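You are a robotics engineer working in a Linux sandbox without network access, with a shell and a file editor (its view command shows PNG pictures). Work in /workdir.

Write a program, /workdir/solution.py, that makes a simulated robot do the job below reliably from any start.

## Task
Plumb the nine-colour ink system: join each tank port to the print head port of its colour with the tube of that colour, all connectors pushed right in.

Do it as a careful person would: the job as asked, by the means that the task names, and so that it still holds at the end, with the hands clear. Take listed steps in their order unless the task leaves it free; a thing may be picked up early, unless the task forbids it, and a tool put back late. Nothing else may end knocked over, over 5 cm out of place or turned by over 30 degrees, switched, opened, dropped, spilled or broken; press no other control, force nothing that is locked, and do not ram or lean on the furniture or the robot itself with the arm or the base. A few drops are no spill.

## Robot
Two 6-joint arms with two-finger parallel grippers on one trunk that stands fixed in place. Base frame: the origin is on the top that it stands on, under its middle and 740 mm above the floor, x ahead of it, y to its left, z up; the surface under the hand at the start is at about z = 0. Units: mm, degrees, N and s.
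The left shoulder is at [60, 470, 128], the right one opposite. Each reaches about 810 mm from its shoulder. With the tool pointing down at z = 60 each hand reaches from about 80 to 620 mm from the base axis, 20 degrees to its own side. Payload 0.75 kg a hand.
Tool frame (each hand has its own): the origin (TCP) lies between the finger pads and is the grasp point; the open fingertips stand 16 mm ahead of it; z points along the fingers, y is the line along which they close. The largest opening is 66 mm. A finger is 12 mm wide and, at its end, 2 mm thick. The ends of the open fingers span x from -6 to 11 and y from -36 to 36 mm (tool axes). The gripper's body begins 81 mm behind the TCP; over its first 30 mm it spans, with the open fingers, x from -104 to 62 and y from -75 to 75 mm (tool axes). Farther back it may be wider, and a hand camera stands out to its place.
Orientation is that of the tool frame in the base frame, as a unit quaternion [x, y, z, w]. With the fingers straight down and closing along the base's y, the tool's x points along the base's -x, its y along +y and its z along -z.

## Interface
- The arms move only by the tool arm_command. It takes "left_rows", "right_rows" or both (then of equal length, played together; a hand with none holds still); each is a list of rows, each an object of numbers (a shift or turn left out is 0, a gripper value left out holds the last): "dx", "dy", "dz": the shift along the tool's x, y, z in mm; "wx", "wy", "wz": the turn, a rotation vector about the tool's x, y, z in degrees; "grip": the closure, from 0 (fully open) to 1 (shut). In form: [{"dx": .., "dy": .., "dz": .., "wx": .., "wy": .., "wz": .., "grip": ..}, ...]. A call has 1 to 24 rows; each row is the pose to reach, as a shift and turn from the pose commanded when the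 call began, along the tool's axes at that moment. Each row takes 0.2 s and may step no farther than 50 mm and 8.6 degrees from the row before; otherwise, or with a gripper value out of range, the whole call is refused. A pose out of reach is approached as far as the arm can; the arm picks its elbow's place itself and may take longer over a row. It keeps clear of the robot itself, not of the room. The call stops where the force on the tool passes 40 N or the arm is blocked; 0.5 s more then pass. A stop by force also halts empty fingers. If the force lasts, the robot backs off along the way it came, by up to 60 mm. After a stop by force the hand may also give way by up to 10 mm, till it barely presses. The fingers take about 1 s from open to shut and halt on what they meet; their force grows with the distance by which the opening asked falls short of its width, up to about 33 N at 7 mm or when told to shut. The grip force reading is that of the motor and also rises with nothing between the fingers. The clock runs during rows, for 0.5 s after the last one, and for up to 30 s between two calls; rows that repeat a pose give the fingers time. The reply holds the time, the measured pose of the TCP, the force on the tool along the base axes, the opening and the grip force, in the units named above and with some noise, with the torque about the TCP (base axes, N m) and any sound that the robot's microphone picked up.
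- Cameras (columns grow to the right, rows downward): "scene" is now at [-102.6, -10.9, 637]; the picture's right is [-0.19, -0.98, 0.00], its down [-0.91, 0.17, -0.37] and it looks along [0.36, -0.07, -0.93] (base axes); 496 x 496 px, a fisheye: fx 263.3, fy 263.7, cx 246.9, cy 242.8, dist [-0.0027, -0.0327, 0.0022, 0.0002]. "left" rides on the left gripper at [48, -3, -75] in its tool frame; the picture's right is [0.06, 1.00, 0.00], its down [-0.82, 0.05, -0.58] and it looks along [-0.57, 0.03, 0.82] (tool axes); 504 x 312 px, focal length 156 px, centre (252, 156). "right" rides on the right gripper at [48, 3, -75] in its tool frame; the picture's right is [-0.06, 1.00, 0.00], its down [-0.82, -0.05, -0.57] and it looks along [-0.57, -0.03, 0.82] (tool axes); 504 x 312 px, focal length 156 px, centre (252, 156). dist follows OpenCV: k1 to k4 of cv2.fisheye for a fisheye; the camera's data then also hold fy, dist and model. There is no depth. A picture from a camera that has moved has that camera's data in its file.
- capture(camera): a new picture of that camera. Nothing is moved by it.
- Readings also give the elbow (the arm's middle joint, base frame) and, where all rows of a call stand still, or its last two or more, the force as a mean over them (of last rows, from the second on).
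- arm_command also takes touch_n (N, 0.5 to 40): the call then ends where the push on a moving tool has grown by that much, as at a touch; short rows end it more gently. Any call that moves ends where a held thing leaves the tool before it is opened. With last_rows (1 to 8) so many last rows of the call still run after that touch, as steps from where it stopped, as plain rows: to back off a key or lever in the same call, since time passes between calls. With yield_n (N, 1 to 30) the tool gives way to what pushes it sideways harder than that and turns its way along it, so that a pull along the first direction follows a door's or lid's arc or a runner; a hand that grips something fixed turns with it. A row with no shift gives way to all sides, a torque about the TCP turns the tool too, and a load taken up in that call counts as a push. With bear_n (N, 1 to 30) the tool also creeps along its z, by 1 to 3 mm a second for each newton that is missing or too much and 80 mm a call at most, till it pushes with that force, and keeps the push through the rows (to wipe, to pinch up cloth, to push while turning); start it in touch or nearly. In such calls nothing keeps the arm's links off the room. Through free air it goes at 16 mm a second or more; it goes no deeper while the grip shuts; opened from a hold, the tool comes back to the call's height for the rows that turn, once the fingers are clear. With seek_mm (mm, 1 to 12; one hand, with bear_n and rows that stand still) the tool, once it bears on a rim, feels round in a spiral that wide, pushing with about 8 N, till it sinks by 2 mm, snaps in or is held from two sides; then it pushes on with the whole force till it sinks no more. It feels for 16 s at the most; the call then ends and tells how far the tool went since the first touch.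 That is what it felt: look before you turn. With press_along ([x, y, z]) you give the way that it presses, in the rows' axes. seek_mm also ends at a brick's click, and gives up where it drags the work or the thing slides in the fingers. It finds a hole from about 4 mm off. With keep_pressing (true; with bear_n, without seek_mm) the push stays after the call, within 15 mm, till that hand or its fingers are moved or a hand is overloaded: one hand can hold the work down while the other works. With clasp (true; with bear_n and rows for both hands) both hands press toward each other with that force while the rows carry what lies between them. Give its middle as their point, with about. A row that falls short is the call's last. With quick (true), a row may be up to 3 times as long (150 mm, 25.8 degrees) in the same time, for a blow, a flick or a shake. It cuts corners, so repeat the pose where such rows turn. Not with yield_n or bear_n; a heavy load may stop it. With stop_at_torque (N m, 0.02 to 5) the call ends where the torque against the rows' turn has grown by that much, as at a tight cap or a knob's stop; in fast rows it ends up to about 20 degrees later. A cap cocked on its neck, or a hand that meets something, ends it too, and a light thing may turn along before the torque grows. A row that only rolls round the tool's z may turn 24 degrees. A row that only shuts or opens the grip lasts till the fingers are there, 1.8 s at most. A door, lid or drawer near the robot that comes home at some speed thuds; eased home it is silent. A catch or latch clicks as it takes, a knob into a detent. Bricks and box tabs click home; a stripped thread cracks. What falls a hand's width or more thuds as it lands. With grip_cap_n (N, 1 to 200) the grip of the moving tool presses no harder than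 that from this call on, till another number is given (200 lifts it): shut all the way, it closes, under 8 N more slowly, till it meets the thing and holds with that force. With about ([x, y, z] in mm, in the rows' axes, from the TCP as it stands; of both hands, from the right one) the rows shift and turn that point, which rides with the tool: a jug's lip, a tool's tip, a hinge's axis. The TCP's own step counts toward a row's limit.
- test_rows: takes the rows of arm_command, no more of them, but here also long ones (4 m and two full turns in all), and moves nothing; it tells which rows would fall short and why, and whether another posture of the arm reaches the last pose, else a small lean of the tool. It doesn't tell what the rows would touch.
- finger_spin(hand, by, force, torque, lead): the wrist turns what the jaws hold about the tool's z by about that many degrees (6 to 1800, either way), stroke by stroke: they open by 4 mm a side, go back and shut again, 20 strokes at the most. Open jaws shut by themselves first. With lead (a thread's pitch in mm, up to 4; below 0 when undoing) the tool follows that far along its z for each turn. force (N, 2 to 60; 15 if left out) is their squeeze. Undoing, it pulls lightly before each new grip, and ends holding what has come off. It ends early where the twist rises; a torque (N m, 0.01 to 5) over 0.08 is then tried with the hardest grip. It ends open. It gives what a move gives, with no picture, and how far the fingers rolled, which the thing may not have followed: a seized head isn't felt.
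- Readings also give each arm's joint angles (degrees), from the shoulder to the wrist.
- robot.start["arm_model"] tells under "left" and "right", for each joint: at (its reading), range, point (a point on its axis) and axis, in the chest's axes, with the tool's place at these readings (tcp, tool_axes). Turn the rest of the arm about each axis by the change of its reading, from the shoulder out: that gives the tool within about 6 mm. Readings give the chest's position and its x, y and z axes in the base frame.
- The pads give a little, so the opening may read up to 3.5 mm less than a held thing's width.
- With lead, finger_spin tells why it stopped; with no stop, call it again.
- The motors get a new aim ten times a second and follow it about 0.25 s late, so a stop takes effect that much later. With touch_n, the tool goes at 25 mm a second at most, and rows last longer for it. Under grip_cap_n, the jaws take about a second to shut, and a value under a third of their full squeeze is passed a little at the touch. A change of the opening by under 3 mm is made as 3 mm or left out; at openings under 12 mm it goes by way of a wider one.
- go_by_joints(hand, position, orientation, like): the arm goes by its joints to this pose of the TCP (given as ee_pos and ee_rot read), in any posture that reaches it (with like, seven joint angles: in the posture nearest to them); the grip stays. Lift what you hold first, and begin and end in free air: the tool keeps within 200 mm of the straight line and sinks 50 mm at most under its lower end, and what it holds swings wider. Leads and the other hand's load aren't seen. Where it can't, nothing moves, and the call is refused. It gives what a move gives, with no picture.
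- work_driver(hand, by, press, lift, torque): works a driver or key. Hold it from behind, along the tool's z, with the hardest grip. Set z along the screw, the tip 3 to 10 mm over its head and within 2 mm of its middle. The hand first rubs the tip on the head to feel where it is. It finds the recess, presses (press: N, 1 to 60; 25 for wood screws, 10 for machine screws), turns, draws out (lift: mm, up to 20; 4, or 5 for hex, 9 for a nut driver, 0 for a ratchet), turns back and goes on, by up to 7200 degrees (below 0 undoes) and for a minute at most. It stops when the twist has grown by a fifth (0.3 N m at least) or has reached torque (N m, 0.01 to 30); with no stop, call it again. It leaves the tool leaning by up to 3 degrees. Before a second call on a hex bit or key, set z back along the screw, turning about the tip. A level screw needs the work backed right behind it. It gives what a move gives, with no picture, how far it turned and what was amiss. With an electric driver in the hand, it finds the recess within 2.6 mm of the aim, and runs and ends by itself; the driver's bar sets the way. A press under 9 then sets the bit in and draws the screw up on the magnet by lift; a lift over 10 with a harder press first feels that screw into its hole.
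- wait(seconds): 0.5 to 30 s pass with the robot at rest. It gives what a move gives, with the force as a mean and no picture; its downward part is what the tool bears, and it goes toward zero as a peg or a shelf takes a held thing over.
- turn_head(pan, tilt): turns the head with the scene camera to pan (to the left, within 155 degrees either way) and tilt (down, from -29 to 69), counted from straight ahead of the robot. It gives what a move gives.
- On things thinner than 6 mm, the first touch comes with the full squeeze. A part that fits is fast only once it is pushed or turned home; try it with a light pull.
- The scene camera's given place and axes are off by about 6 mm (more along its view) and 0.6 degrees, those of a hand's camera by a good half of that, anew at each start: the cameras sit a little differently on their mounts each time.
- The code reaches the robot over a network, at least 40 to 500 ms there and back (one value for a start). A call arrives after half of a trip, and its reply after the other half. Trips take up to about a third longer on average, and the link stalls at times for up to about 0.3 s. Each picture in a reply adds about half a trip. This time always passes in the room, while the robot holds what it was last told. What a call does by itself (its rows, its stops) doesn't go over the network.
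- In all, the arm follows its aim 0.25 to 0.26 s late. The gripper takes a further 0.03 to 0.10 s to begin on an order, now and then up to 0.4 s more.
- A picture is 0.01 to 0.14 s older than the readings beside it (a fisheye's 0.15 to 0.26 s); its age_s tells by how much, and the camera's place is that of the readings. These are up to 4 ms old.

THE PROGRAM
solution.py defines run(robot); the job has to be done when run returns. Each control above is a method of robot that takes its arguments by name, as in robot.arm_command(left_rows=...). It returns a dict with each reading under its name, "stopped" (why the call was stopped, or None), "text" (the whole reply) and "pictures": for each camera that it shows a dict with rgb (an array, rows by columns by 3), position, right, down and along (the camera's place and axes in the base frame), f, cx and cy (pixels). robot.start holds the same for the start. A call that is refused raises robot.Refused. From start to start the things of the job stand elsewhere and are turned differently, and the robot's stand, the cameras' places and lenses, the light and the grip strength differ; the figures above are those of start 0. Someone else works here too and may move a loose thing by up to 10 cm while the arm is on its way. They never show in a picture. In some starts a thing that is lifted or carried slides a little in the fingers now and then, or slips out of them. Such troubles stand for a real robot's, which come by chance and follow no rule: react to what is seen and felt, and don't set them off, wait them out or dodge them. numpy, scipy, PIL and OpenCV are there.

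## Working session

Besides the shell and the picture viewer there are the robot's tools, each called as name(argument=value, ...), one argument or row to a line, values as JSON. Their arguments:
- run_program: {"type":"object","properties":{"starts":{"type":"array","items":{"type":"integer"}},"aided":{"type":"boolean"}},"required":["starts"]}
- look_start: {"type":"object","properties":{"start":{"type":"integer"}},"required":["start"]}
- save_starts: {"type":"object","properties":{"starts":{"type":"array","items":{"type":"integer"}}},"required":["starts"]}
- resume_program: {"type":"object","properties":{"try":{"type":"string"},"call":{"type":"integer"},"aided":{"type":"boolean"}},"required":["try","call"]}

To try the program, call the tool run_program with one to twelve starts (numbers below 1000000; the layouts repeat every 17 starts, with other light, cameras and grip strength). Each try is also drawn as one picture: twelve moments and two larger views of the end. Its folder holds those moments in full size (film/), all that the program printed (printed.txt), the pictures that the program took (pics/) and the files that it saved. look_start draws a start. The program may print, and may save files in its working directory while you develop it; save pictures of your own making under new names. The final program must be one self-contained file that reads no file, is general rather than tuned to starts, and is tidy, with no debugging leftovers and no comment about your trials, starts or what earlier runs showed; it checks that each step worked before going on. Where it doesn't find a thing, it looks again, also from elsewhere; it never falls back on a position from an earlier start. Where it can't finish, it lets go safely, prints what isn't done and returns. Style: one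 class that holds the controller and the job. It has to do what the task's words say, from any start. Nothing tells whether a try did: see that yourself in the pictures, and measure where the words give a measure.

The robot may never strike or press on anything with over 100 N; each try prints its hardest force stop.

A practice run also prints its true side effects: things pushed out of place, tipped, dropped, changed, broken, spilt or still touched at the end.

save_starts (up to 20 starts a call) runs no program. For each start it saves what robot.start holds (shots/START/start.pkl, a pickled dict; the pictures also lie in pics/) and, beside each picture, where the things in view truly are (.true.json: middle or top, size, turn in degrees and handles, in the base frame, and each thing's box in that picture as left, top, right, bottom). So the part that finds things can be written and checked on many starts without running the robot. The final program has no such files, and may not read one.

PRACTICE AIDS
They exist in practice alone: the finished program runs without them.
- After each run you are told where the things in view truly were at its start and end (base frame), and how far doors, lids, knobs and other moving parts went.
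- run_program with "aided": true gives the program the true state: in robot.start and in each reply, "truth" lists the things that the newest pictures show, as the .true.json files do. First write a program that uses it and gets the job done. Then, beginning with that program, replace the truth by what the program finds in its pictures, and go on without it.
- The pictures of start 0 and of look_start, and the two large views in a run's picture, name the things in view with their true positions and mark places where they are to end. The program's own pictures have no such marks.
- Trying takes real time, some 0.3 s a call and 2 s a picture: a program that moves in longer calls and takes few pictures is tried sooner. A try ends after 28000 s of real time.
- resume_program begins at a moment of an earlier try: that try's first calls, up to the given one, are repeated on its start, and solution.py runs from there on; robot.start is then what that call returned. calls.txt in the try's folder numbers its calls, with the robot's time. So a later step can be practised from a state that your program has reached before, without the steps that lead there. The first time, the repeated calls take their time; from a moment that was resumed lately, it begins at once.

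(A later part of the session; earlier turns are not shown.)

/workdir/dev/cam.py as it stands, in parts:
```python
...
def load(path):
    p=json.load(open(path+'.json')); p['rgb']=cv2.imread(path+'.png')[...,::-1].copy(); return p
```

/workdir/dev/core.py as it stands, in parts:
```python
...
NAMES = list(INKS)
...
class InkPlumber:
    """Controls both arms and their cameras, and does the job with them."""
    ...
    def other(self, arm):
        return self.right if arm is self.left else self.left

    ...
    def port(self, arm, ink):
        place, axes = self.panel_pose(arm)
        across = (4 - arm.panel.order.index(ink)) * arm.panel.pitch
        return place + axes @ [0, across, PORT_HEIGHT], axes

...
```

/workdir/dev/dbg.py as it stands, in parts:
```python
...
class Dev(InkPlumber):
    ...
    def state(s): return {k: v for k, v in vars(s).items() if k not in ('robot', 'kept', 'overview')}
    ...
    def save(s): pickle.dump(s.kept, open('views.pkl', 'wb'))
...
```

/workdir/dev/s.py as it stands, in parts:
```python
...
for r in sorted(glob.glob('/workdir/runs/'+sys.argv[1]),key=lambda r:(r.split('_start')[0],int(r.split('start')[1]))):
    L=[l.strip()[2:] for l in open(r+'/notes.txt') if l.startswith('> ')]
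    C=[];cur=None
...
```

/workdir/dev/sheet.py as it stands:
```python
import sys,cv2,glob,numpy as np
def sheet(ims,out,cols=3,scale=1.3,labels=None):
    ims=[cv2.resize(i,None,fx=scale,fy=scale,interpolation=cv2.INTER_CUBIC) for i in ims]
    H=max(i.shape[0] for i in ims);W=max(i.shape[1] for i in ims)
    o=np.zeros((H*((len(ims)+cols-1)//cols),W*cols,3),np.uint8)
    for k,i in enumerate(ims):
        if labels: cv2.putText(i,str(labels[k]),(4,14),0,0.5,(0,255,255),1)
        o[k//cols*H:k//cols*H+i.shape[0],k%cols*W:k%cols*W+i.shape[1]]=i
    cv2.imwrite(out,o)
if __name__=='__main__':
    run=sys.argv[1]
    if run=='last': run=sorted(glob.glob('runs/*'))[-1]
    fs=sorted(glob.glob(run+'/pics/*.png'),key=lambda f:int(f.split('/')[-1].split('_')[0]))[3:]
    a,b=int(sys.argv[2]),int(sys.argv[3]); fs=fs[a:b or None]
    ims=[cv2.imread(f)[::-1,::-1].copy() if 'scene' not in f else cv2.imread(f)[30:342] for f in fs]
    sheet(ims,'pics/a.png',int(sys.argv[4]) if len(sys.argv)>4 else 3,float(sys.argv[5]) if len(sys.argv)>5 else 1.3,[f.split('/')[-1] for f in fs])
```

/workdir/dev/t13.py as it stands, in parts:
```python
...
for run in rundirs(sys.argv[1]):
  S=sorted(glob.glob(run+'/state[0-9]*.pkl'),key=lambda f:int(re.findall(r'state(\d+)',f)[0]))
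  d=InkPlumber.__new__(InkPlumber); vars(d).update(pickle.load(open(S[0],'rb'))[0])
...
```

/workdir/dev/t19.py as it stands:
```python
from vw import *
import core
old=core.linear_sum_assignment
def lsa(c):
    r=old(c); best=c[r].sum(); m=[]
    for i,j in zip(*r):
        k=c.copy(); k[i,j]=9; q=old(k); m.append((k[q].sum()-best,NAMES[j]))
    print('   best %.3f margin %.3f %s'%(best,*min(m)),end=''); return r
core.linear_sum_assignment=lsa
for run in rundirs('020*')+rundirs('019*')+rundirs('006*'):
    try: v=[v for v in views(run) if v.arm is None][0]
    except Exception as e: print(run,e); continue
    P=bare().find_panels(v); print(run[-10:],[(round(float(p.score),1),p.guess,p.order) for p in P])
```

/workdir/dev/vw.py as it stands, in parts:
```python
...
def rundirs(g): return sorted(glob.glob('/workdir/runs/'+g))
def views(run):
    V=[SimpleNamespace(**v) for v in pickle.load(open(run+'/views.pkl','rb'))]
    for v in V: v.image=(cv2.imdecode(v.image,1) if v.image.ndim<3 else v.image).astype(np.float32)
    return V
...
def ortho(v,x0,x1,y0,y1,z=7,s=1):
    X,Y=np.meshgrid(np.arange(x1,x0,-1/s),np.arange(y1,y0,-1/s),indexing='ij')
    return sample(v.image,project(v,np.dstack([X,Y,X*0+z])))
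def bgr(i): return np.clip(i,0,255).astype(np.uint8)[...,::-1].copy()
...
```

View /workdir/pics/b.png

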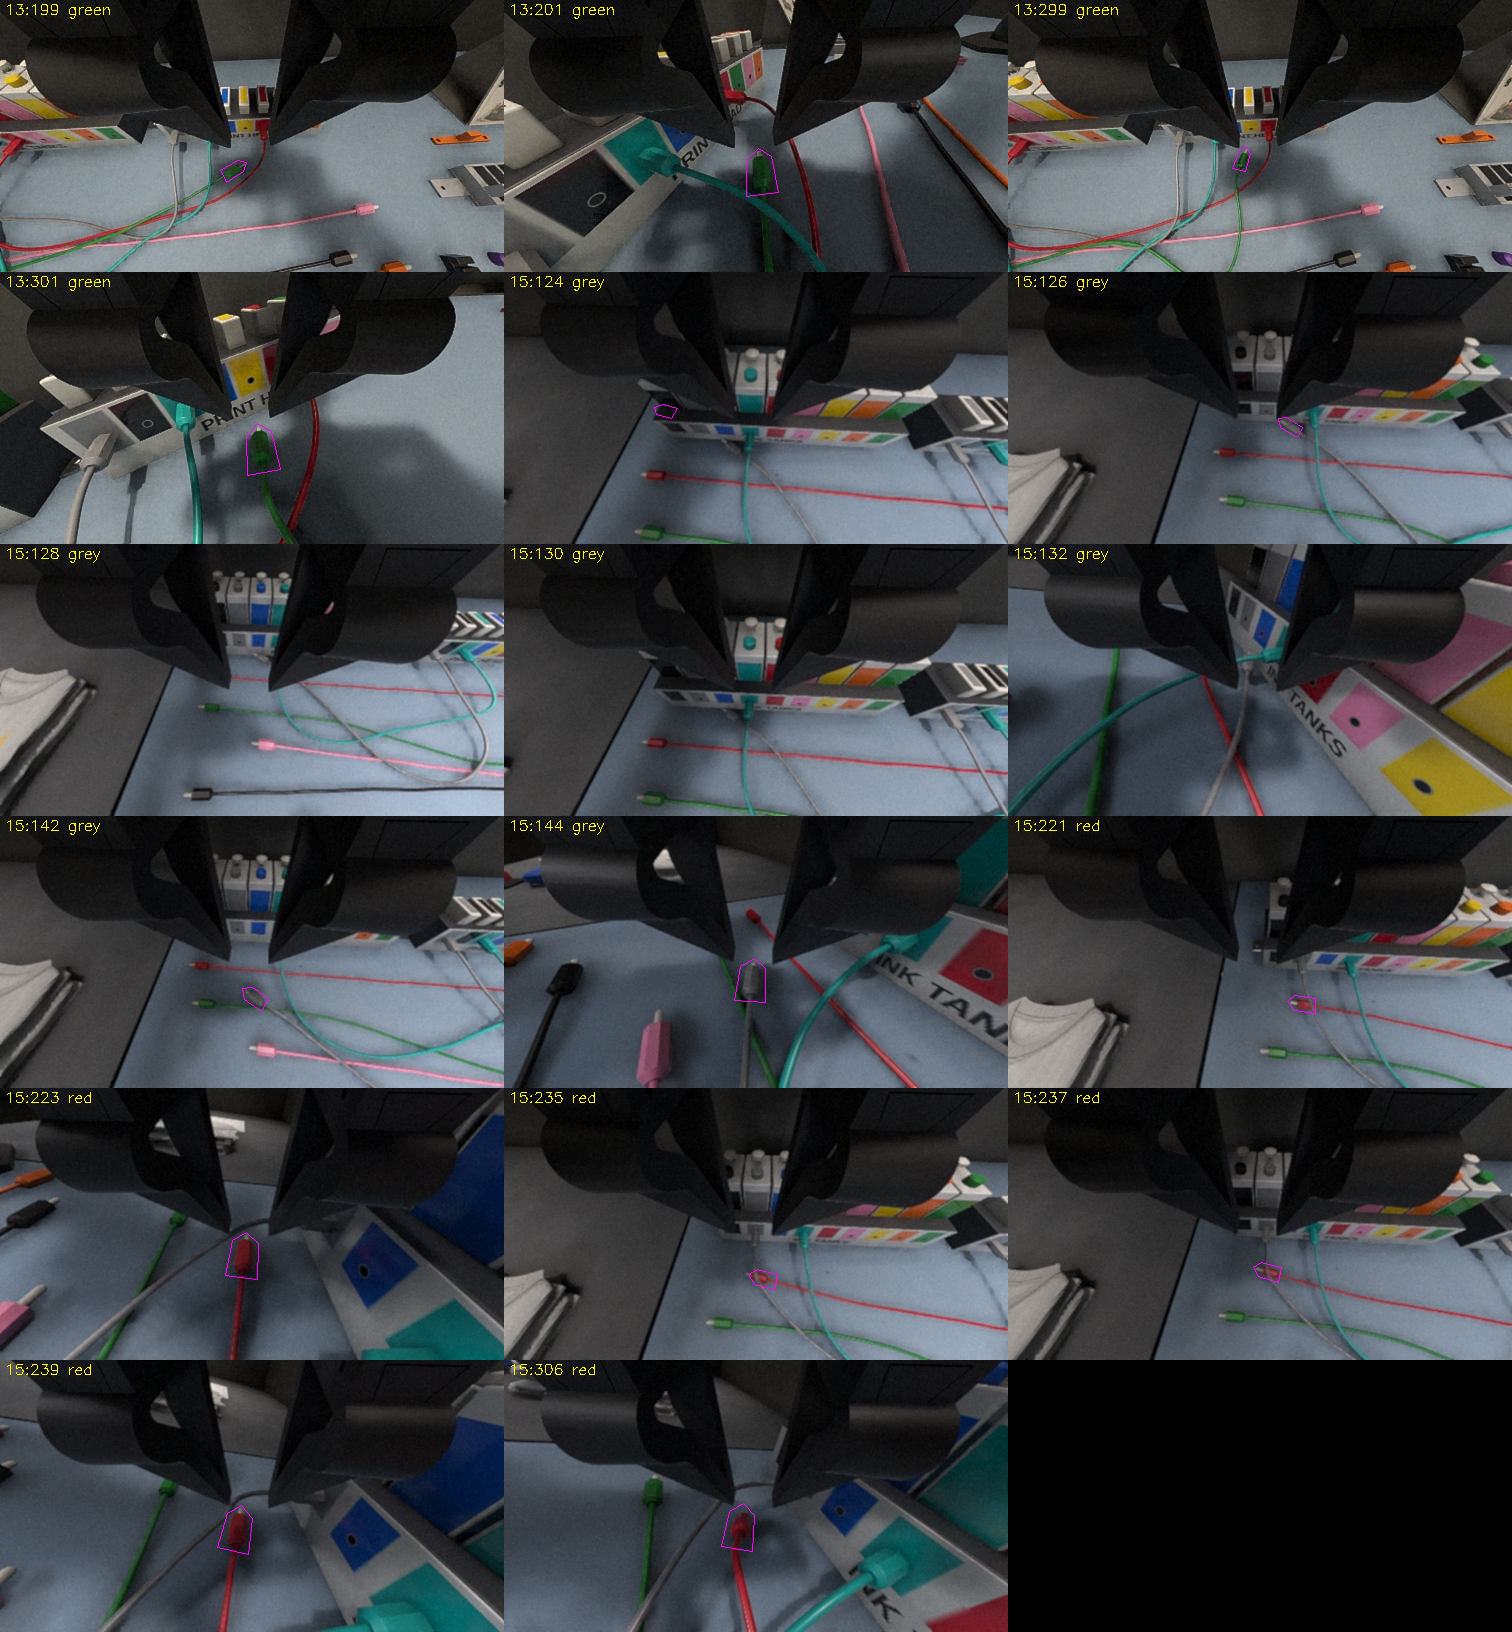

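View /workdir/pics/a.png

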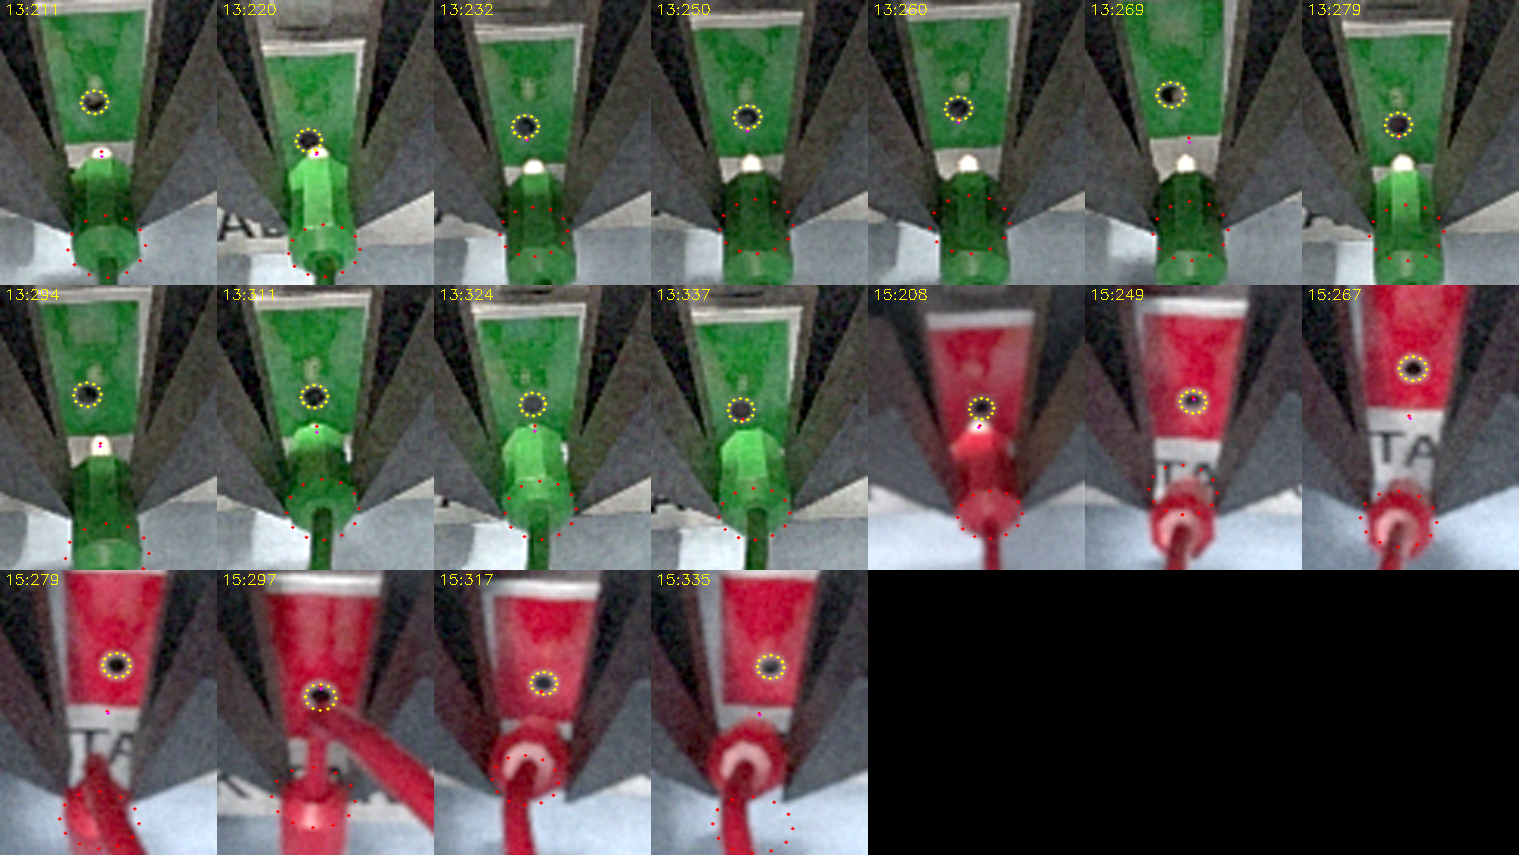

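```bash
cd /workdir/dev; cat > t22.py <<'E'
from vw import *
import re,os
D=[]
for run in rundirs('02[023]*'):
    S=sorted((int(re.findall(r'state(\d+)',f)[0]),f) for f in glob.glob(run+'/state[0-9]*.pkl'))
    st=[]
    for n,f in S:
        try: st.append((n,pickle.load(open(f,'rb'))[0]))
        except EOFError: pass
    if not st: continue
    d=InkPlumber.__new__(InkPlumber); vars(d).update(st[0][1])
    ev=[]
    for l in open(run+'/notes.txt'):
        if l.startswith('> '):
            w=l.split()
            if w[2]=='=====': ev.append(dict(arm=w[3],ink=NAMES.index(w[4]),seen=None,bad=False))
            elif ev and w[2]=='found' and w[4]!='None' and float(w[4])>.85 and ev[-1]['seen'] is None: ev[-1]['seen']=np.array(w[5:8],float)
            elif ev and w[2] in('SETBACK','shift'): ev[-1]['bad']=True
    done=set()
    for a,b in zip(ev,ev[1:]):
        if a['ink']==b['ink'] and a['ink'] not in done and a['arm']!=b['arm'] and not a['bad'] and a['seen'] is not None and b['seen'] is not None:
            A=d.left if a['arm']=='left' else d.right; B=d.other(A); k=B.known.get(a['ink'])
            if k and k.score>.9:
                P=d.port(A,a['ink'])[0]
                D.append((int(run.split('start')[1]),a['ink'],A.side,*a['seen'],*P[:2],*k.place[:2],k.yaw,*b['seen']))
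        done.add(a['ink'])
D=np.array(D); np.save('/tmp/drag.npy',D)
span=np.hypot(*(D[:,6:8]-D[:,8:10]).T); out=-D[:,2]
for i in np.argsort(span):
    r=D[i]
    if r[8]>325 or r[3]>325: print('%2d %-6s %2d first %3d %4d port %4d far %3d %4d span %3d  dx %4d dout %4d dyaw %4d'%(r[0],NAMES[int(r[1])],r[2],r[3],r[4],r[7],r[8],r[9],span[i],r[11]-r[8],(r[12]-r[9])*out[i],(r[13]-r[10])*r[2]))
E
python3 t22.py
```

```text
 1 pink    1 first 361  506 port  260 far 337  -74 span 374  dx    5 dout   32 dyaw   -3
 2 pink    1 first 362  476 port  253 far 345 -110 span 393  dx   -6 dout   51 dyaw    6
 0 pink    1 first 284  478 port  258 far 325 -108 span 405  dx    4 dout   33 dyaw    3
 3 pink    1 first 318  441 port  255 far 332 -142 span 431  dx    2 dout   11 dyaw   18
 7 pink    1 first 307  458 port  307 far 331 -125 span 459  dx    0 dout   19 dyaw    0
 7 pink    1 first 307  458 port  307 far 329 -125 span 459  dx    1 dout   18 dyaw    0
 4 pink    1 first 331  397 port  256 far 331 -182 span 468  dx    1 dout    6 dyaw    1
 3 teal    1 first 466  449 port  331 far 459 -135 span 469  dx    0 dout    0 dyaw   -8
 4 pink    1 first 331  391 port  257 far 330 -183 span 470  dx    1 dout   -2 dyaw    8
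 5 pink    1 first 334  395 port  249 far 323 -190 span 473  dx    1 dout   11 dyaw    0
 2 teal    1 first 424  440 port  329 far 459 -148 span 479  dx    0 dout    2 dyaw   -6
 1 orange  1 first 274  293 port  184 far 360 -282 span 488  dx   -2 dout  -26 dyaw    4
 9 black  -1 first 293  -94 port    4 far 394  485 span 490  dx  -10 dout  -59 dyaw    7
 7 green  -1 first 450 -197 port  -90 far 353  380 span 492  dx   -3 dout    9 dyaw   -2
 7 green  -1 first 449 -197 port  -90 far 353  380 span 493  dx   -6 dout    9 dyaw   -3
15 teal    1 first 451  416 port  337 far 448 -159 span 498  dx    0 dout  -13 dyaw    0
11 teal    1 first 441  409 port  332 far 446 -173 span 508  dx    0 dout   -3 dyaw    0
 6 pink    1 first 332  377 port  257 far 272 -198 span 509  dx    1 dout   -5 dyaw    6
 7 teal    1 first 440  455 port  383 far 466 -126 span 510  dx    0 dout   -7 dyaw   -1
 7 teal    1 first 439  455 port  383 far 465 -126 span 510  dx    0 dout  -13 dyaw   -1
11 pink    1 first 330  349 port  256 far 313 -228 span 517  dx    5 dout  -18 dyaw    8
13 pink   -1 first 367 -248 port -168 far 333  332 span 526  dx    1 dout  -12 dyaw    1
 6 red    -1 first 410 -153 port -102 far 422  425 span 531  dx    0 dout  -15 dyaw    0
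 5 blue    1 first 331  469 port  363 far 228  -96 span 534  dx   -7 dout   -6 dyaw   -6
 1 orange -1 first 361 -283 port -195 far 275  289 span 534  dx    0 dout   -9 dyaw    1
 1 red    -1 first 425 -156 port -105 far 427  426 span 536  dx    0 dout  -16 dyaw   -1
 5 red    -1 first 406 -170 port -117 far 408  415 span 539  dx   -2 dout  -13 dyaw   -3
 9 teal    1 first 450  386 port  332 far 407 -200 span 539  dx    3 dout  -24 dyaw    2
 1 teal    1 first 466  378 port  336 far 443 -203 span 543  dx    1 dout  -26 dyaw    1
 1 teal    1 first 466  379 port  336 far 443 -204 span 544  dx    1 dout  -26 dyaw    1
 7 red    -1 first 423 -108 port  -60 far 408  476 span 544  dx    0 dout  -19 dyaw    0
 4 teal    1 first 441  368 port  332 far 456 -211 span 544  dx    0 dout  -31 dyaw    2
 7 red    -1 first 422 -108 port  -60 far 408  476 span 545  dx    0 dout  -19 dyaw    0
 4 teal    1 first 440  369 port  333 far 455 -211 span 546  dx    0 dout  -29 dyaw    0
13 red    -1 first 417 -141 port -108 far 387  443 span 562  dx    1 dout  -31 dyaw    1
 2 green  -1 first 310 -191 port -146 far 346  394 span 562  dx   -4 dout  -34 dyaw    2
 2 green  -1 first 310 -190 port -147 far 345  394 span 563  dx  -19 dout  -51 dyaw   13
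 4 red    -1 first 426 -130 port -106 far 399  448 span 563  dx    5 dout  -39 dyaw    4
 0 green  -1 first 368 -174 port -141 far 377  409 span 564  dx  -12 dout  -36 dyaw   -5
 4 red    -1 first 425 -131 port -106 far 398  450 span 565  dx    5 dout  -39 dyaw    1
 6 green  -1 first 351 -153 port -132 far 362  426 span 571  dx    2 dout  -47 dyaw    1
 1 green  -1 first 365 -155 port -135 far 367  426 span 576  dx   -2 dout  -53 dyaw    4
 1 green  -1 first 365 -155 port -135 far 367  426 span 577  dx   -2 dout  -51 dyaw    5
 3 red    -1 first 419 -126 port -111 far 408  459 span 578  dx    1 dout  -50 dyaw    3
 5 green  -1 first 354 -165 port -147 far 365  419 span 579  dx   -9 dout  -56 dyaw    8
 3 green  -1 first 364 -158 port -141 far 364  423 span 581  dx   -1 dout  -50 dyaw    6
15 red    -1 first 416 -102 port -103 far 434  476 span 583  dx    1 dout  -68 dyaw    5
 7 grey    1 first 375  464 port  459 far 372 -119 span 590  dx    0 dout  -55 dyaw    2
 7 grey    1 first 376  465 port  459 far 373 -120 span 590  dx   -1 dout  -56 dyaw    1
11 red    -1 first 427 -103 port -110 far 425  480 span 596  dx    1 dout  -77 dyaw    6
15 green  -1 first 338 -118 port -133 far 372  453 span 599  dx   -2 dout  -80 dyaw    5
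 4 grey    1 first 386  398 port  408 far 391 -182 span 599  dx   -1 dout  -79 dyaw    4
 4 grey    1 first 383  400 port  409 far 390 -183 span 601  dx    0 dout  -80 dyaw    4
 0 grey    1 first 391  402 port  410 far 397 -188 span 606  dx   -1 dout  -82 dyaw    3
 4 green  -1 first 358 -118 port -136 far 353  460 span 613  dx    3 dout  -90 dyaw    4
 9 green  -1 first 355 -135 port -145 far 356  452 span 613  dx   -1 dout  -81 dyaw    2
 4 green  -1 first 358 -118 port -136 far 353  461 span 614  dx   -5 dout  -98 dyaw    7
 0 red    -1 first 436  -83 port -111 far 445  505 span 619  dx   -3 dout  -95 dyaw    6
13 grey    1 first 385  390 port  411 far 383 -198 span 619  dx   -2 dout  -88 dyaw    5
 2 red    -1 first 414  -88 port -117 far 415  499 span 622  dx   -1 dout  -97 dyaw    3
11 grey    1 first 387  382 port  408 far 377 -202 span 622  dx    3 dout  -98 dyaw    5
 2 red    -1 first 413  -88 port -116 far 415  500 span 622  dx    0 dout  -97 dyaw    6
 6 grey    1 first 392  374 port  409 far 388 -206 span 625  dx   -4 dout -106 dyaw    4
 3 grey    1 first 389  373 port  407 far 394 -213 span 629  dx   -3 dout -106 dyaw    5
11 green  -1 first 367 -111 port -140 far 349  471 span 629  dx   -4 dout -108 dyaw    6
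 1 grey    1 first 398  368 port  412 far 397 -216 span 637  dx   -3 dout -113 dyaw    4
 2 grey    1 first 399  369 port  405 far 350 -215 span 638  dx   11 dout -102 dyaw    5
 2 grey    1 first 400  370 port  405 far 350 -215 span 638  dx   11 dout -102 dyaw    5
 5 grey    1 first 391  339 port  401 far 362 -245 span 661  dx    3 dout -136 dyaw    6
```

```bash
cd /workdir/dev; awk '/^#201 /{f=1} /^#210 /{f=0} f' ../runs/023_start13/notes.txt | cut -c1-200; echo; awk '/^#194 /{f=1} /^#202 /{f=0} f' ../runs/023_start9/notes.txt | cut -c1-200; echo;  awk '/^#74 /{f=1} /^#87 /{f=0} f' ../runs/023_start6/notes.txt | cut -c1-200; python3 s.py '023*' full | grep -o "g\[[^]]*\] [^h]*h([^)]*)" | cut -c1-90 | awk '{printf "%s | ", $0} NR%3==0{print ""}'
```

```text
#201 capture {'camera': 'right'} t None real 0.8 
> 201 found 30 1.28 436 -57 -61
> 201 grasp [0, 6]
> 201 steps [ 0.  0.  1. -8.]
#202 arm_command {'right_rows': 4} t 334.4 real 1.7 
    right at [429.9 -52.3  39.6] err [-0.1  0.6 -1.2] [-0.1  0.2  0.1] F [2.5 4.  2.9] w 17.1 way [-1  1  1  1 -1  1] trim [0. 0. 0.]
#203 arm_command {'right_rows': 3} t 335.7 real 2.1 
    right at [430.6 -52.9  27.5] err [-0.5 -0.6 -0.4] [-0.3  0.3  0. ] F [ -7.4 -10.7   0. ] w 17.1 way [-1  1  1 -1 -1  1] trim [ 0.1 -0.6  1.2]
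#204 arm_command {'right_rows': 3} t 337.0 real 3.0 
    right at [432.8 -52.2  20.3] err [ 0.6 -0.5  4. ] [ 0.1  0.  -0.1] F [0.7 0.9 1.9] w 17.1 way [-1  1  1 -1 -1  1] trim [ 0.4 -0.2  1.4]
> 204 down 0 1.0
#205 arm_command {'right_rows': 1} t 337.9 real 1.9 
    right at [433.1 -52.   23. ] err [ 1.1 -0.2  5. ] [-0.  -0.  -0.1] F [-1.  -1.4 -2.6] w 17.1 way [-1 -1 -1 -1  1 -1] trim [ 0.4 -0.2  1.4]
#206 arm_command {'right_rows': 1} t 339.1 real 2.9 
> 206 closed table 1.0 5.2 11.5 27.8
#207 arm_command {'right_rows': 5} t 340.8 real 6.3 
    right at [428.  -53.5 100.2] err [-1.  -0.1  4.3] [0.2 0.  0.2] F [-0.3 -1.1 -3.6] w 11.5 way [ 1 -1 -1 -1  1 -1] trim [ 0.4 -0.2  1.4]
#208 arm_command {'right_rows': 14} t 344.4 real 12.1 
    right at [ 439.2 -138.5   50.9] err [-0.7 -0.4 -1.3] [ 0.   0.2 -0.1] F [ 0.5 -0.4  2.5] w 11.5 way [-1  1  1 -1 -1  1] trim [0. 0. 0.]
#209 arm_command {'right_rows': 3} t 345.8 real 2.5 
    right at [ 448.8 -137.9   51.9] err [-0.1  0.2 -0.3] [ 0.2  0.1 -0.2] F [-5.5 -6.2  0. ] w 11.5 way [-1  1 -1  1  1 -1] trim [0. 0. 0.]

#194 capture {'camera': 'right'} t None real 0.8 
> 194 found 30 1.30 427 -112 -70
> 194 steps [ 0.  0.  3. -8.]
#195 arm_command {'right_rows': 4} t 322.2 real 2.1 
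    right at [ 424.8 -104.9   41.4] err [-0.6  1.1  1. ] [ 0.1  0.1 -0.1] F [0.2 0.9 3.2] w 16.8 way [-1  1  1  1 -1  1] trim [0. 0. 0.]
#196 arm_command {'right_rows': 3} t 323.5 real 3.3 
    right at [ 426.6 -107.2   27.5] err [ 1.2 -1.2  0.1] [0.1 0.  0. ] F [-1.5 -0.9  3.5] w 16.9 way [-1  1  1 -1 -1  1] trim [ 0.6 -1.1 -1. ]
#197 arm_command {'right_rows': 3} t 324.9 real 3.3 
    right at [ 428.3 -106.7   22.1] err [ 2.9 -0.7  6.2] [ 0.3 -0.7  0. ] F [ 4.1  5.2 10.6] w 17.4 way [ 1  1  1 -1 -1  1] trim [-0.1 -0.3 -1. ]
> 197 down 0 3.9
#198 arm_command {'right_rows': 4} t 326.4 real 4.6 
    right at [ 422.6 -109.4   28.9] err [ 4.7 -0.8  3. ] [ 0.1 -0.8 -0.1] F [10.2  8.8 -1.1] w 16.9 way [ 1 -1  1  1 -1  1] trim [-0.1 -0.3 -1. ]
#199 arm_command {'right_rows': 3} t 327.8 real 2.9 
    right at [ 423.6 -109.6   23.9] err [ 5.8 -1.   8. ] [ 0.4 -1.3 -0.3] F [5.7 4.6 8.7] w 16.9 way [ 1  1  1 -1 -1  1] trim [-0.1 -0.3 -1. ]
> 199 down -8 5.6
#200 arm_command {'right_rows': 1} t 328.8 real 3.8 
#201 arm_command {'right_rows': 1} t 330.4 real 5.9 
> 201 closed table 5.6 13.7 3.1 11.1
> 201 SETBACK the fingers missed its connector

#74 capture {'camera': 'left'} t None real 0.8 
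> 74 found 30 1.45 473 401 104
> 74 grasp [-24, -24]
> 74 steps [0. 0. 1. 8.]
#75 arm_command {'left_rows': 4} t 139.6 real 1.4 
    left at [460.5 396.9  46.6] err [ 2.1 -0.3  0.9] [-0.1 -0.3 -0. ] F [-1.6  0.4  2. ] w 24.1 way [-1  1 -1 -1 -1  1] trim [0. 0. 0.]
#76 arm_command {'left_rows': 3} t 141.1 real 2.0 
    left at [462.9 396.7  32.7] err [-1.2  0.5 -0. ] [ 0.  0. -0.] F [-4.8  2.2  1.2] w 24.1 way [-1  1 -1 -1 -1  1] trim [-2.1  0.3 -0.9]
#77 arm_command {'left_rows': 3} t 142.6 real 1.2 
    left at [467.4 395.5  24. ] err [-1.7  0.1  2.8] [ 0.1 -0.1  0.1] F [-10.6   0.8   7.5] w 24.5 way [-1  1 -1 -1 -1  1] trim [-1.4  0.1 -0.9]
> 77 down 0 1.8
#78 arm_command {'left_rows': 1} t 143.8 real 1.0 
    left at [467.8 395.5  24. ] err [-1.9  0.2  4.2] [-0.  -0.1  0.1] F [-15.8   1.3  13.6] w 24.8 way [-1  1 -1 -1 -1  1] trim [-1.4  0.1 -0.9]
#79 arm_command {'left_rows': 1} t 145.1 real 2.8 
> 79 closed table 1.8 3.9 12.2 33.3
#80 arm_command {'left_rows': 6} t 147.2 real 6.1 
    left at [453.  397.6 101.5] err [-1.  -0.3  0.8] [-0.2 -0.3  0.2] F [-0.1  0.5 -4.7] w 12.2 way [ 1 -1 -1  1  1 -1] trim [-1.4  0.1 -0.9]
#81 arm_command {'left_rows': 17} t 151.6 real 7.8 
    left at [441.8 333.   55.9] err [-0.2 -0.4 -0.6] [0.1 0.1 0. ] F [ 0.4 -0.6  2.5] w 12.2 way [ 1  1  1 -1 -1  1] trim [0. 0. 0.]
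#82 arm_command {'left_rows': 3} t 153.1 real 2.5 
    left at [452.  333.8  56.6] err [1.  0.4 0. ] [-0.   0.1  0.1] F [-5.   2.1  0. ] w 12.2 way [-1  1 -1  1  1 -1] trim [0. 0. 0.]
#83 arm_command {'left_rows': 3} t 154.7 real 2.5 
    left at [460.1 332.3  57. ] err [ 0.1 -1.1  0.4] [-0.1  0.1  0.1] F [-5.9  1.3 -0.5] w 12.2 way [-1  1 -1  1  1 -1] trim [-1.  -0.4 -0. ]
#84 capture {'camera': 'left'} t None real 0.9 
    sight 48 [-0.3 -0.4 -0.3 -0.1 -0.2 -0.2] [ -0.2   0.5  -0.1   0.6  -1.3   4.8  -0.1   0.1  -0.    0.2  -0.1   0.   -0.1  -0.7   0.4  -2.3   2.8   1.1 -14.6   0. ]
> 84 held [-0.7  1.1  0.2 -0.1  3.9] [115 119]
> 84 hole [-0.1 -0. ] 0.45
#85 arm_command {'left_rows': 3} t 157.7 real 5.2 stopped in row 3 (left hand): the held thing left the tool; the commanded pose is now the measured one
> 85 TEXT stopped in row 3 (left hand): the held thing left the tool; the commanded pose is now the measured one
    left at [467.  330.5  56.3] err [-0.3 -0.2 -0. ] [0.1 0.1 0.1] F [-1.9  0.7  0. ] w 0.0 way [0 0 0 0 0 0] trim [-1.1  0.3 -0.3]
#86 arm_command {'left_rows': 3} t 159.3 real 0.8 
    left at [469.8 330.9  54.5] err [-1.   0.2 -1.9] [-0.   0.3  0.2] F [-6.6  2.9  0.5] w 0.0 way [-1  1 -1  1 -1 -1] trim [-0.9  0.4 -0.2]
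> 86 before [-5.1  0.3 -2. ]
g[0,-18] t0.5/0.6 h(-1.4 4.5 1.8) | g[8,6] t3.5/4.9 h(1.8 0. -1.) | g[0,-12] t-0.0/0.1 h(2. 0.2 0.6) | 
g[0,6] t-0.4/0.0 h(1.2 0.2 0.8) | g[0,18] t2.0/4.8 h(0.4 -0.1 -1.2) | g[-8,-24] t1.1/1.2 h(2.7 0.3 0.8) | 
g[0,-6] t1.8/2.8 h(-0.9 0.1 -0.5) | g[0,6] t-0.9/-0.9 h(2.7 0.2 0.6) | g[16,-24] st(1.0 -8) d-8:2.4 t2.4/2.9 w12.8 h(4.6 0.2 -2.) | 
g[0,18] t0.5/0.9 h(-2.1 -0. -0.3) | g[-24,-24] t1.8/3.9 h(-0.7 0.2 -0.1) | g[0,-12] t1.9/1.9 h(1.1 -0.1 -1.8) | 
g[0,6] t0.3/-0.0 h(-0. 0.1 -0.) | g[0,-6] t1.9/2.3 h(-0.6 0.1 -0.3) | g[0,12] t3.4/4.1 h(-0.9 0.1 -0.1) | 
g[0,-12] st(1.0 -8) d-8:-1.1 t-1.1/-1.0 h(-0.1 0.1 0.1) | g[-8,-12] t2.1/3.3 h(0.5 0.1 -0.6) | g[0,18] t0.8/1.1 h(-0.7 0. -0.5) | 
g[0,6] t0.5/0.5 h(0.2 0.1 0.) | g[0,-6] t3.0/3.7 h(1.2 0.1 -0.4) | g[0,12] t0.7/0.9 h(-0.4 0. -0.4) | 
g[0,-6] st(1.0 8) d8:0.6 t0.6/0.8 h(-1.3 0. -0.4) | g[0,-6] t0.5/0.6 h(-1. 0. 0.1) | g[0,6] st(1.0 8) d8:4.6 t4.6/5.6 h(1.3 0.2 -0.2) | 
g[0,-6] t0.7/1.4 h(-0.6 0.1 -0.2) | g[0,18] t4.5/4.6 h(-0.9 0.2 0.3) | g[0,-12] t0.2/1.0 h(-0.8 -0.1 -0.8) | 
g[0,-12] t0.2/0.3 h(-1.9 -0.2 -0.9) | g[0,6] t0.0/-0.1 h(-0.2 -0. -0.8) | g[0,-6] t0.2/0.8 h(-1.9 -0. -0.5) | 
g[0,12] t-0.1/0.1 h(-0. 0. 0.1) | g[0,24] t0.4/0.5 h(-0.9 -0.1 -1.3) | g[0,-18] t2.8/3.3 h(-0.7 0.2 -0.1) | 
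g[0,12] t1.2/1.2 h(2.3 0.1 -0.) | g[0,6] t0.8/0.8 h(1.6 0.1 -0.3) | g[0,-6] t2.9/3.3 h(1.2 0.2 -0.3) | 
g[0,6] t3.3/3.7 h(0.9 0.2 0.) | g[0,-6] t0.5/0.8 h(2.1 0.1 0.1) | g[16,24] t3.5/4.1 h(1. 0. -1.2) | 
g[0,-12] t1.1/1.1 h(2.1 0.3 0.5) | g[0,18] t0.3/0.4 h(0.1 -0. -0.9) | g[0,6] t1.0/5.2 h(-5.2 -0.1 -6.6) | 
g[0,12] t-0.1/1.7 h(0.9 -0.1 -8.1) | g[0,6] t0.9/1.3 h(-1. 0.1 -0.3) | g[-8,-12] t2.8/3.3 h(1.6 0. -1.1) | 
g[0,18] t3.5/3.3 h(-0.8 0. -0.7) | g[0,6] t3.8/4.4 h(-0.3 0.4 1.3) | g[0,6] t3.1/3.1 h(2.9 0.3 0.2) | 
g[0,-12] d0:5.7 t5.7/7.1 w12.9 h(6.8 3.2 2.2) | g[0,-12] t2.8/3.3 h(7.6 0.3 0.1) | g[0,18] t4.1/4.3 h(-1.8 0.1 -0.1) | 
g[24,-12] t1.6/1.4 h(4.7 0.5 1.) | g[0,-12] t2.6/3.0 h(5.9 0.7 2.) | g[-8,0] t2.1/2.2 h(-0.1 3.7 0.7) | 
g[0,-12] t2.1/2.3 h(6. 0.3 -0.1) | g[0,-12] t2.3/2.5 h(0.7 4.3 0.8) | g[0,-12] t2.1/2.1 h(-0.9 5.8 0.8) | 
```

```bash
cd /workdir/dev; sed -i "s/rundirs('020\*')+rundirs('019\*')+rundirs('006\*')/rundirs('02[23]*')/" t19.py; python3 t19.py | cut -c1-230; cat > t23.py <<'E'
from vw import *
ims=[];L=[]
for r in ('023_start9','023_start15','023_start7'):
    run=rundirs(r)[0]; V=views(run); v=V[0]
    im=ortho(v,440,600,-300,580,43,1.15); ims.append(bgr(255*(im/np.percentile(im,99.5)).clip(0,1))); L.append(r)
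    for v in [v for v in V if v.by=='calibrate' and v.arm.name=='right'][:1]: ims.append(bgr(v.image[::-1,::-1])[60:244]); L.append(r)
ims=[np.hstack(ims[i:i+2]) for i in (0,2,4)]
sheet(ims,'/workdir/pics/a.png',1,1,L[::2])
E
python3 t23.py
```

```text
   best 0.057 margin 0.024 grey   best 0.065 margin 0.025 grey022_start0 [(22.3, array([510., 304.,   0.]), [0, 1, 2, 3, 4, 5, 6, 7, 8]), (19.4, array([506., -84.,   0.]), [1, 0, 3, 2, 6, 4, 8, 5, 7])]
   best 0.141 margin 0.020 black   best 0.128 margin 0.023 black022_start1 [(18.0, array([510., 304.,   0.]), [0, 1, 2, 3, 4, 5, 6, 7, 8]), (16.6, array([504., -80.,   0.]), [1, 0, 3, 2, 6, 4, 8, 5, 7])]
   best 0.135 margin 0.020 black   best 0.111 margin 0.023 black022_start2 [(18.8, array([516., 316.,   0.]), [0, 1, 2, 3, 4, 5, 6, 7, 8]), (17.1, array([514., -72.,   0.]), [1, 0, 3, 2, 6, 4, 8, 5, 7])]
   best 0.102 margin 0.025 black   best 0.057 margin 0.027 black022_start4 [(20.0, array([508., 298.,   0.]), [0, 1, 2, 3, 4, 5, 6, 7, 8]), (19.7, array([504., -78.,   0.]), [1, 0, 3, 2, 6, 4, 8, 5, 7])]
   best 0.135 margin 0.024 black   best 0.130 margin 0.022 black022_start5 [(19.0, array([498., 298.,   0.]), [0, 1, 2, 3, 4, 5, 6, 7, 8]), (17.9, array([498., -80.,   0.]), [1, 0, 3, 2, 6, 4, 8, 5, 7])]
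   best 0.105 margin 0.023 black   best 0.094 margin 0.024 grey022_start6 [(19.5, array([498., 308.,   0.]), [0, 1, 2, 3, 4, 5, 6, 7, 8]), (19.1, array([492., -68.,   0.]), [1, 0, 3, 2, 6, 4, 8, 5, 7])]
   best 0.057 margin 0.024 grey   best 0.065 margin 0.025 grey023_start0 [(22.3, array([510., 304.,   0.]), [0, 1, 2, 3, 4, 5, 6, 7, 8]), (19.4, array([506., -84.,   0.]), [1, 0, 3, 2, 6, 4, 8, 5, 7])]
   best 0.055 margin 0.026 black   best 0.060 margin 0.026 grey23_start11 [(22.3, array([520., 310.,   0.]), [0, 1, 2, 3, 4, 5, 6, 7, 8]), (20.6, array([512., -74.,   0.]), [1, 0, 3, 2, 6, 4, 8, 5, 7])]
   best 0.059 margin 0.027 black   best 0.068 margin 0.027 black23_start13 [(21.4, array([496., 302.,   0.]), [0, 1, 2, 3, 4, 5, 6, 7, 8]), (19.6, array([488., -78.,   0.]), [1, 0, 3, 2, 6, 4, 8, 5, 7])]
   best 0.058 margin 0.027 grey   best 0.093 margin 0.025 grey23_start15 [(20.9, array([490., 300.,   0.]), [0, 1, 2, 3, 4, 5, 6, 7, 8]), (18.7, array([490., -74.,   0.]), [1, 0, 3, 2, 6, 4, 8, 5, 7])]
   best 0.135 margin 0.024 black   best 0.137 margin 0.022 black023_start5 [(18.9, array([498., 298.,   0.]), [0, 1, 2, 3, 4, 5, 6, 7, 8]), (17.6, array([498., -80.,   0.]), [1, 0, 3, 2, 6, 4, 8, 5, 7])]
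   best 0.110 margin 0.024 black   best 0.093 margin 0.024 black023_start6 [(19.6, array([498., 310.,   0.]), [0, 1, 2, 3, 4, 5, 6, 7, 8]), (19.0, array([492., -70.,   0.]), [1, 0, 3, 2, 6, 4, 8, 5, 7])]
   best 0.043 margin 0.024 black   best 0.059 margin 0.026 grey023_start7 [(21.8, array([488., 350.,   0.]), [0, 1, 2, 3, 4, 5, 6, 7, 8]), (20.3, array([488., -22.,   0.]), [1, 0, 3, 2, 6, 4, 8, 5, 7])]
   best 0.066 margin 0.027 grey   best 0.067 margin 0.023 black023_start9 [(22.0, array([504., 304.,   0.]), [0, 1, 2, 3, 4, 5, 6, 7, 8]), (20.5, array([ 502., -114.,    0.]), [0, 3, 2, 6, 4, 8, 5, 7, 1])]
```

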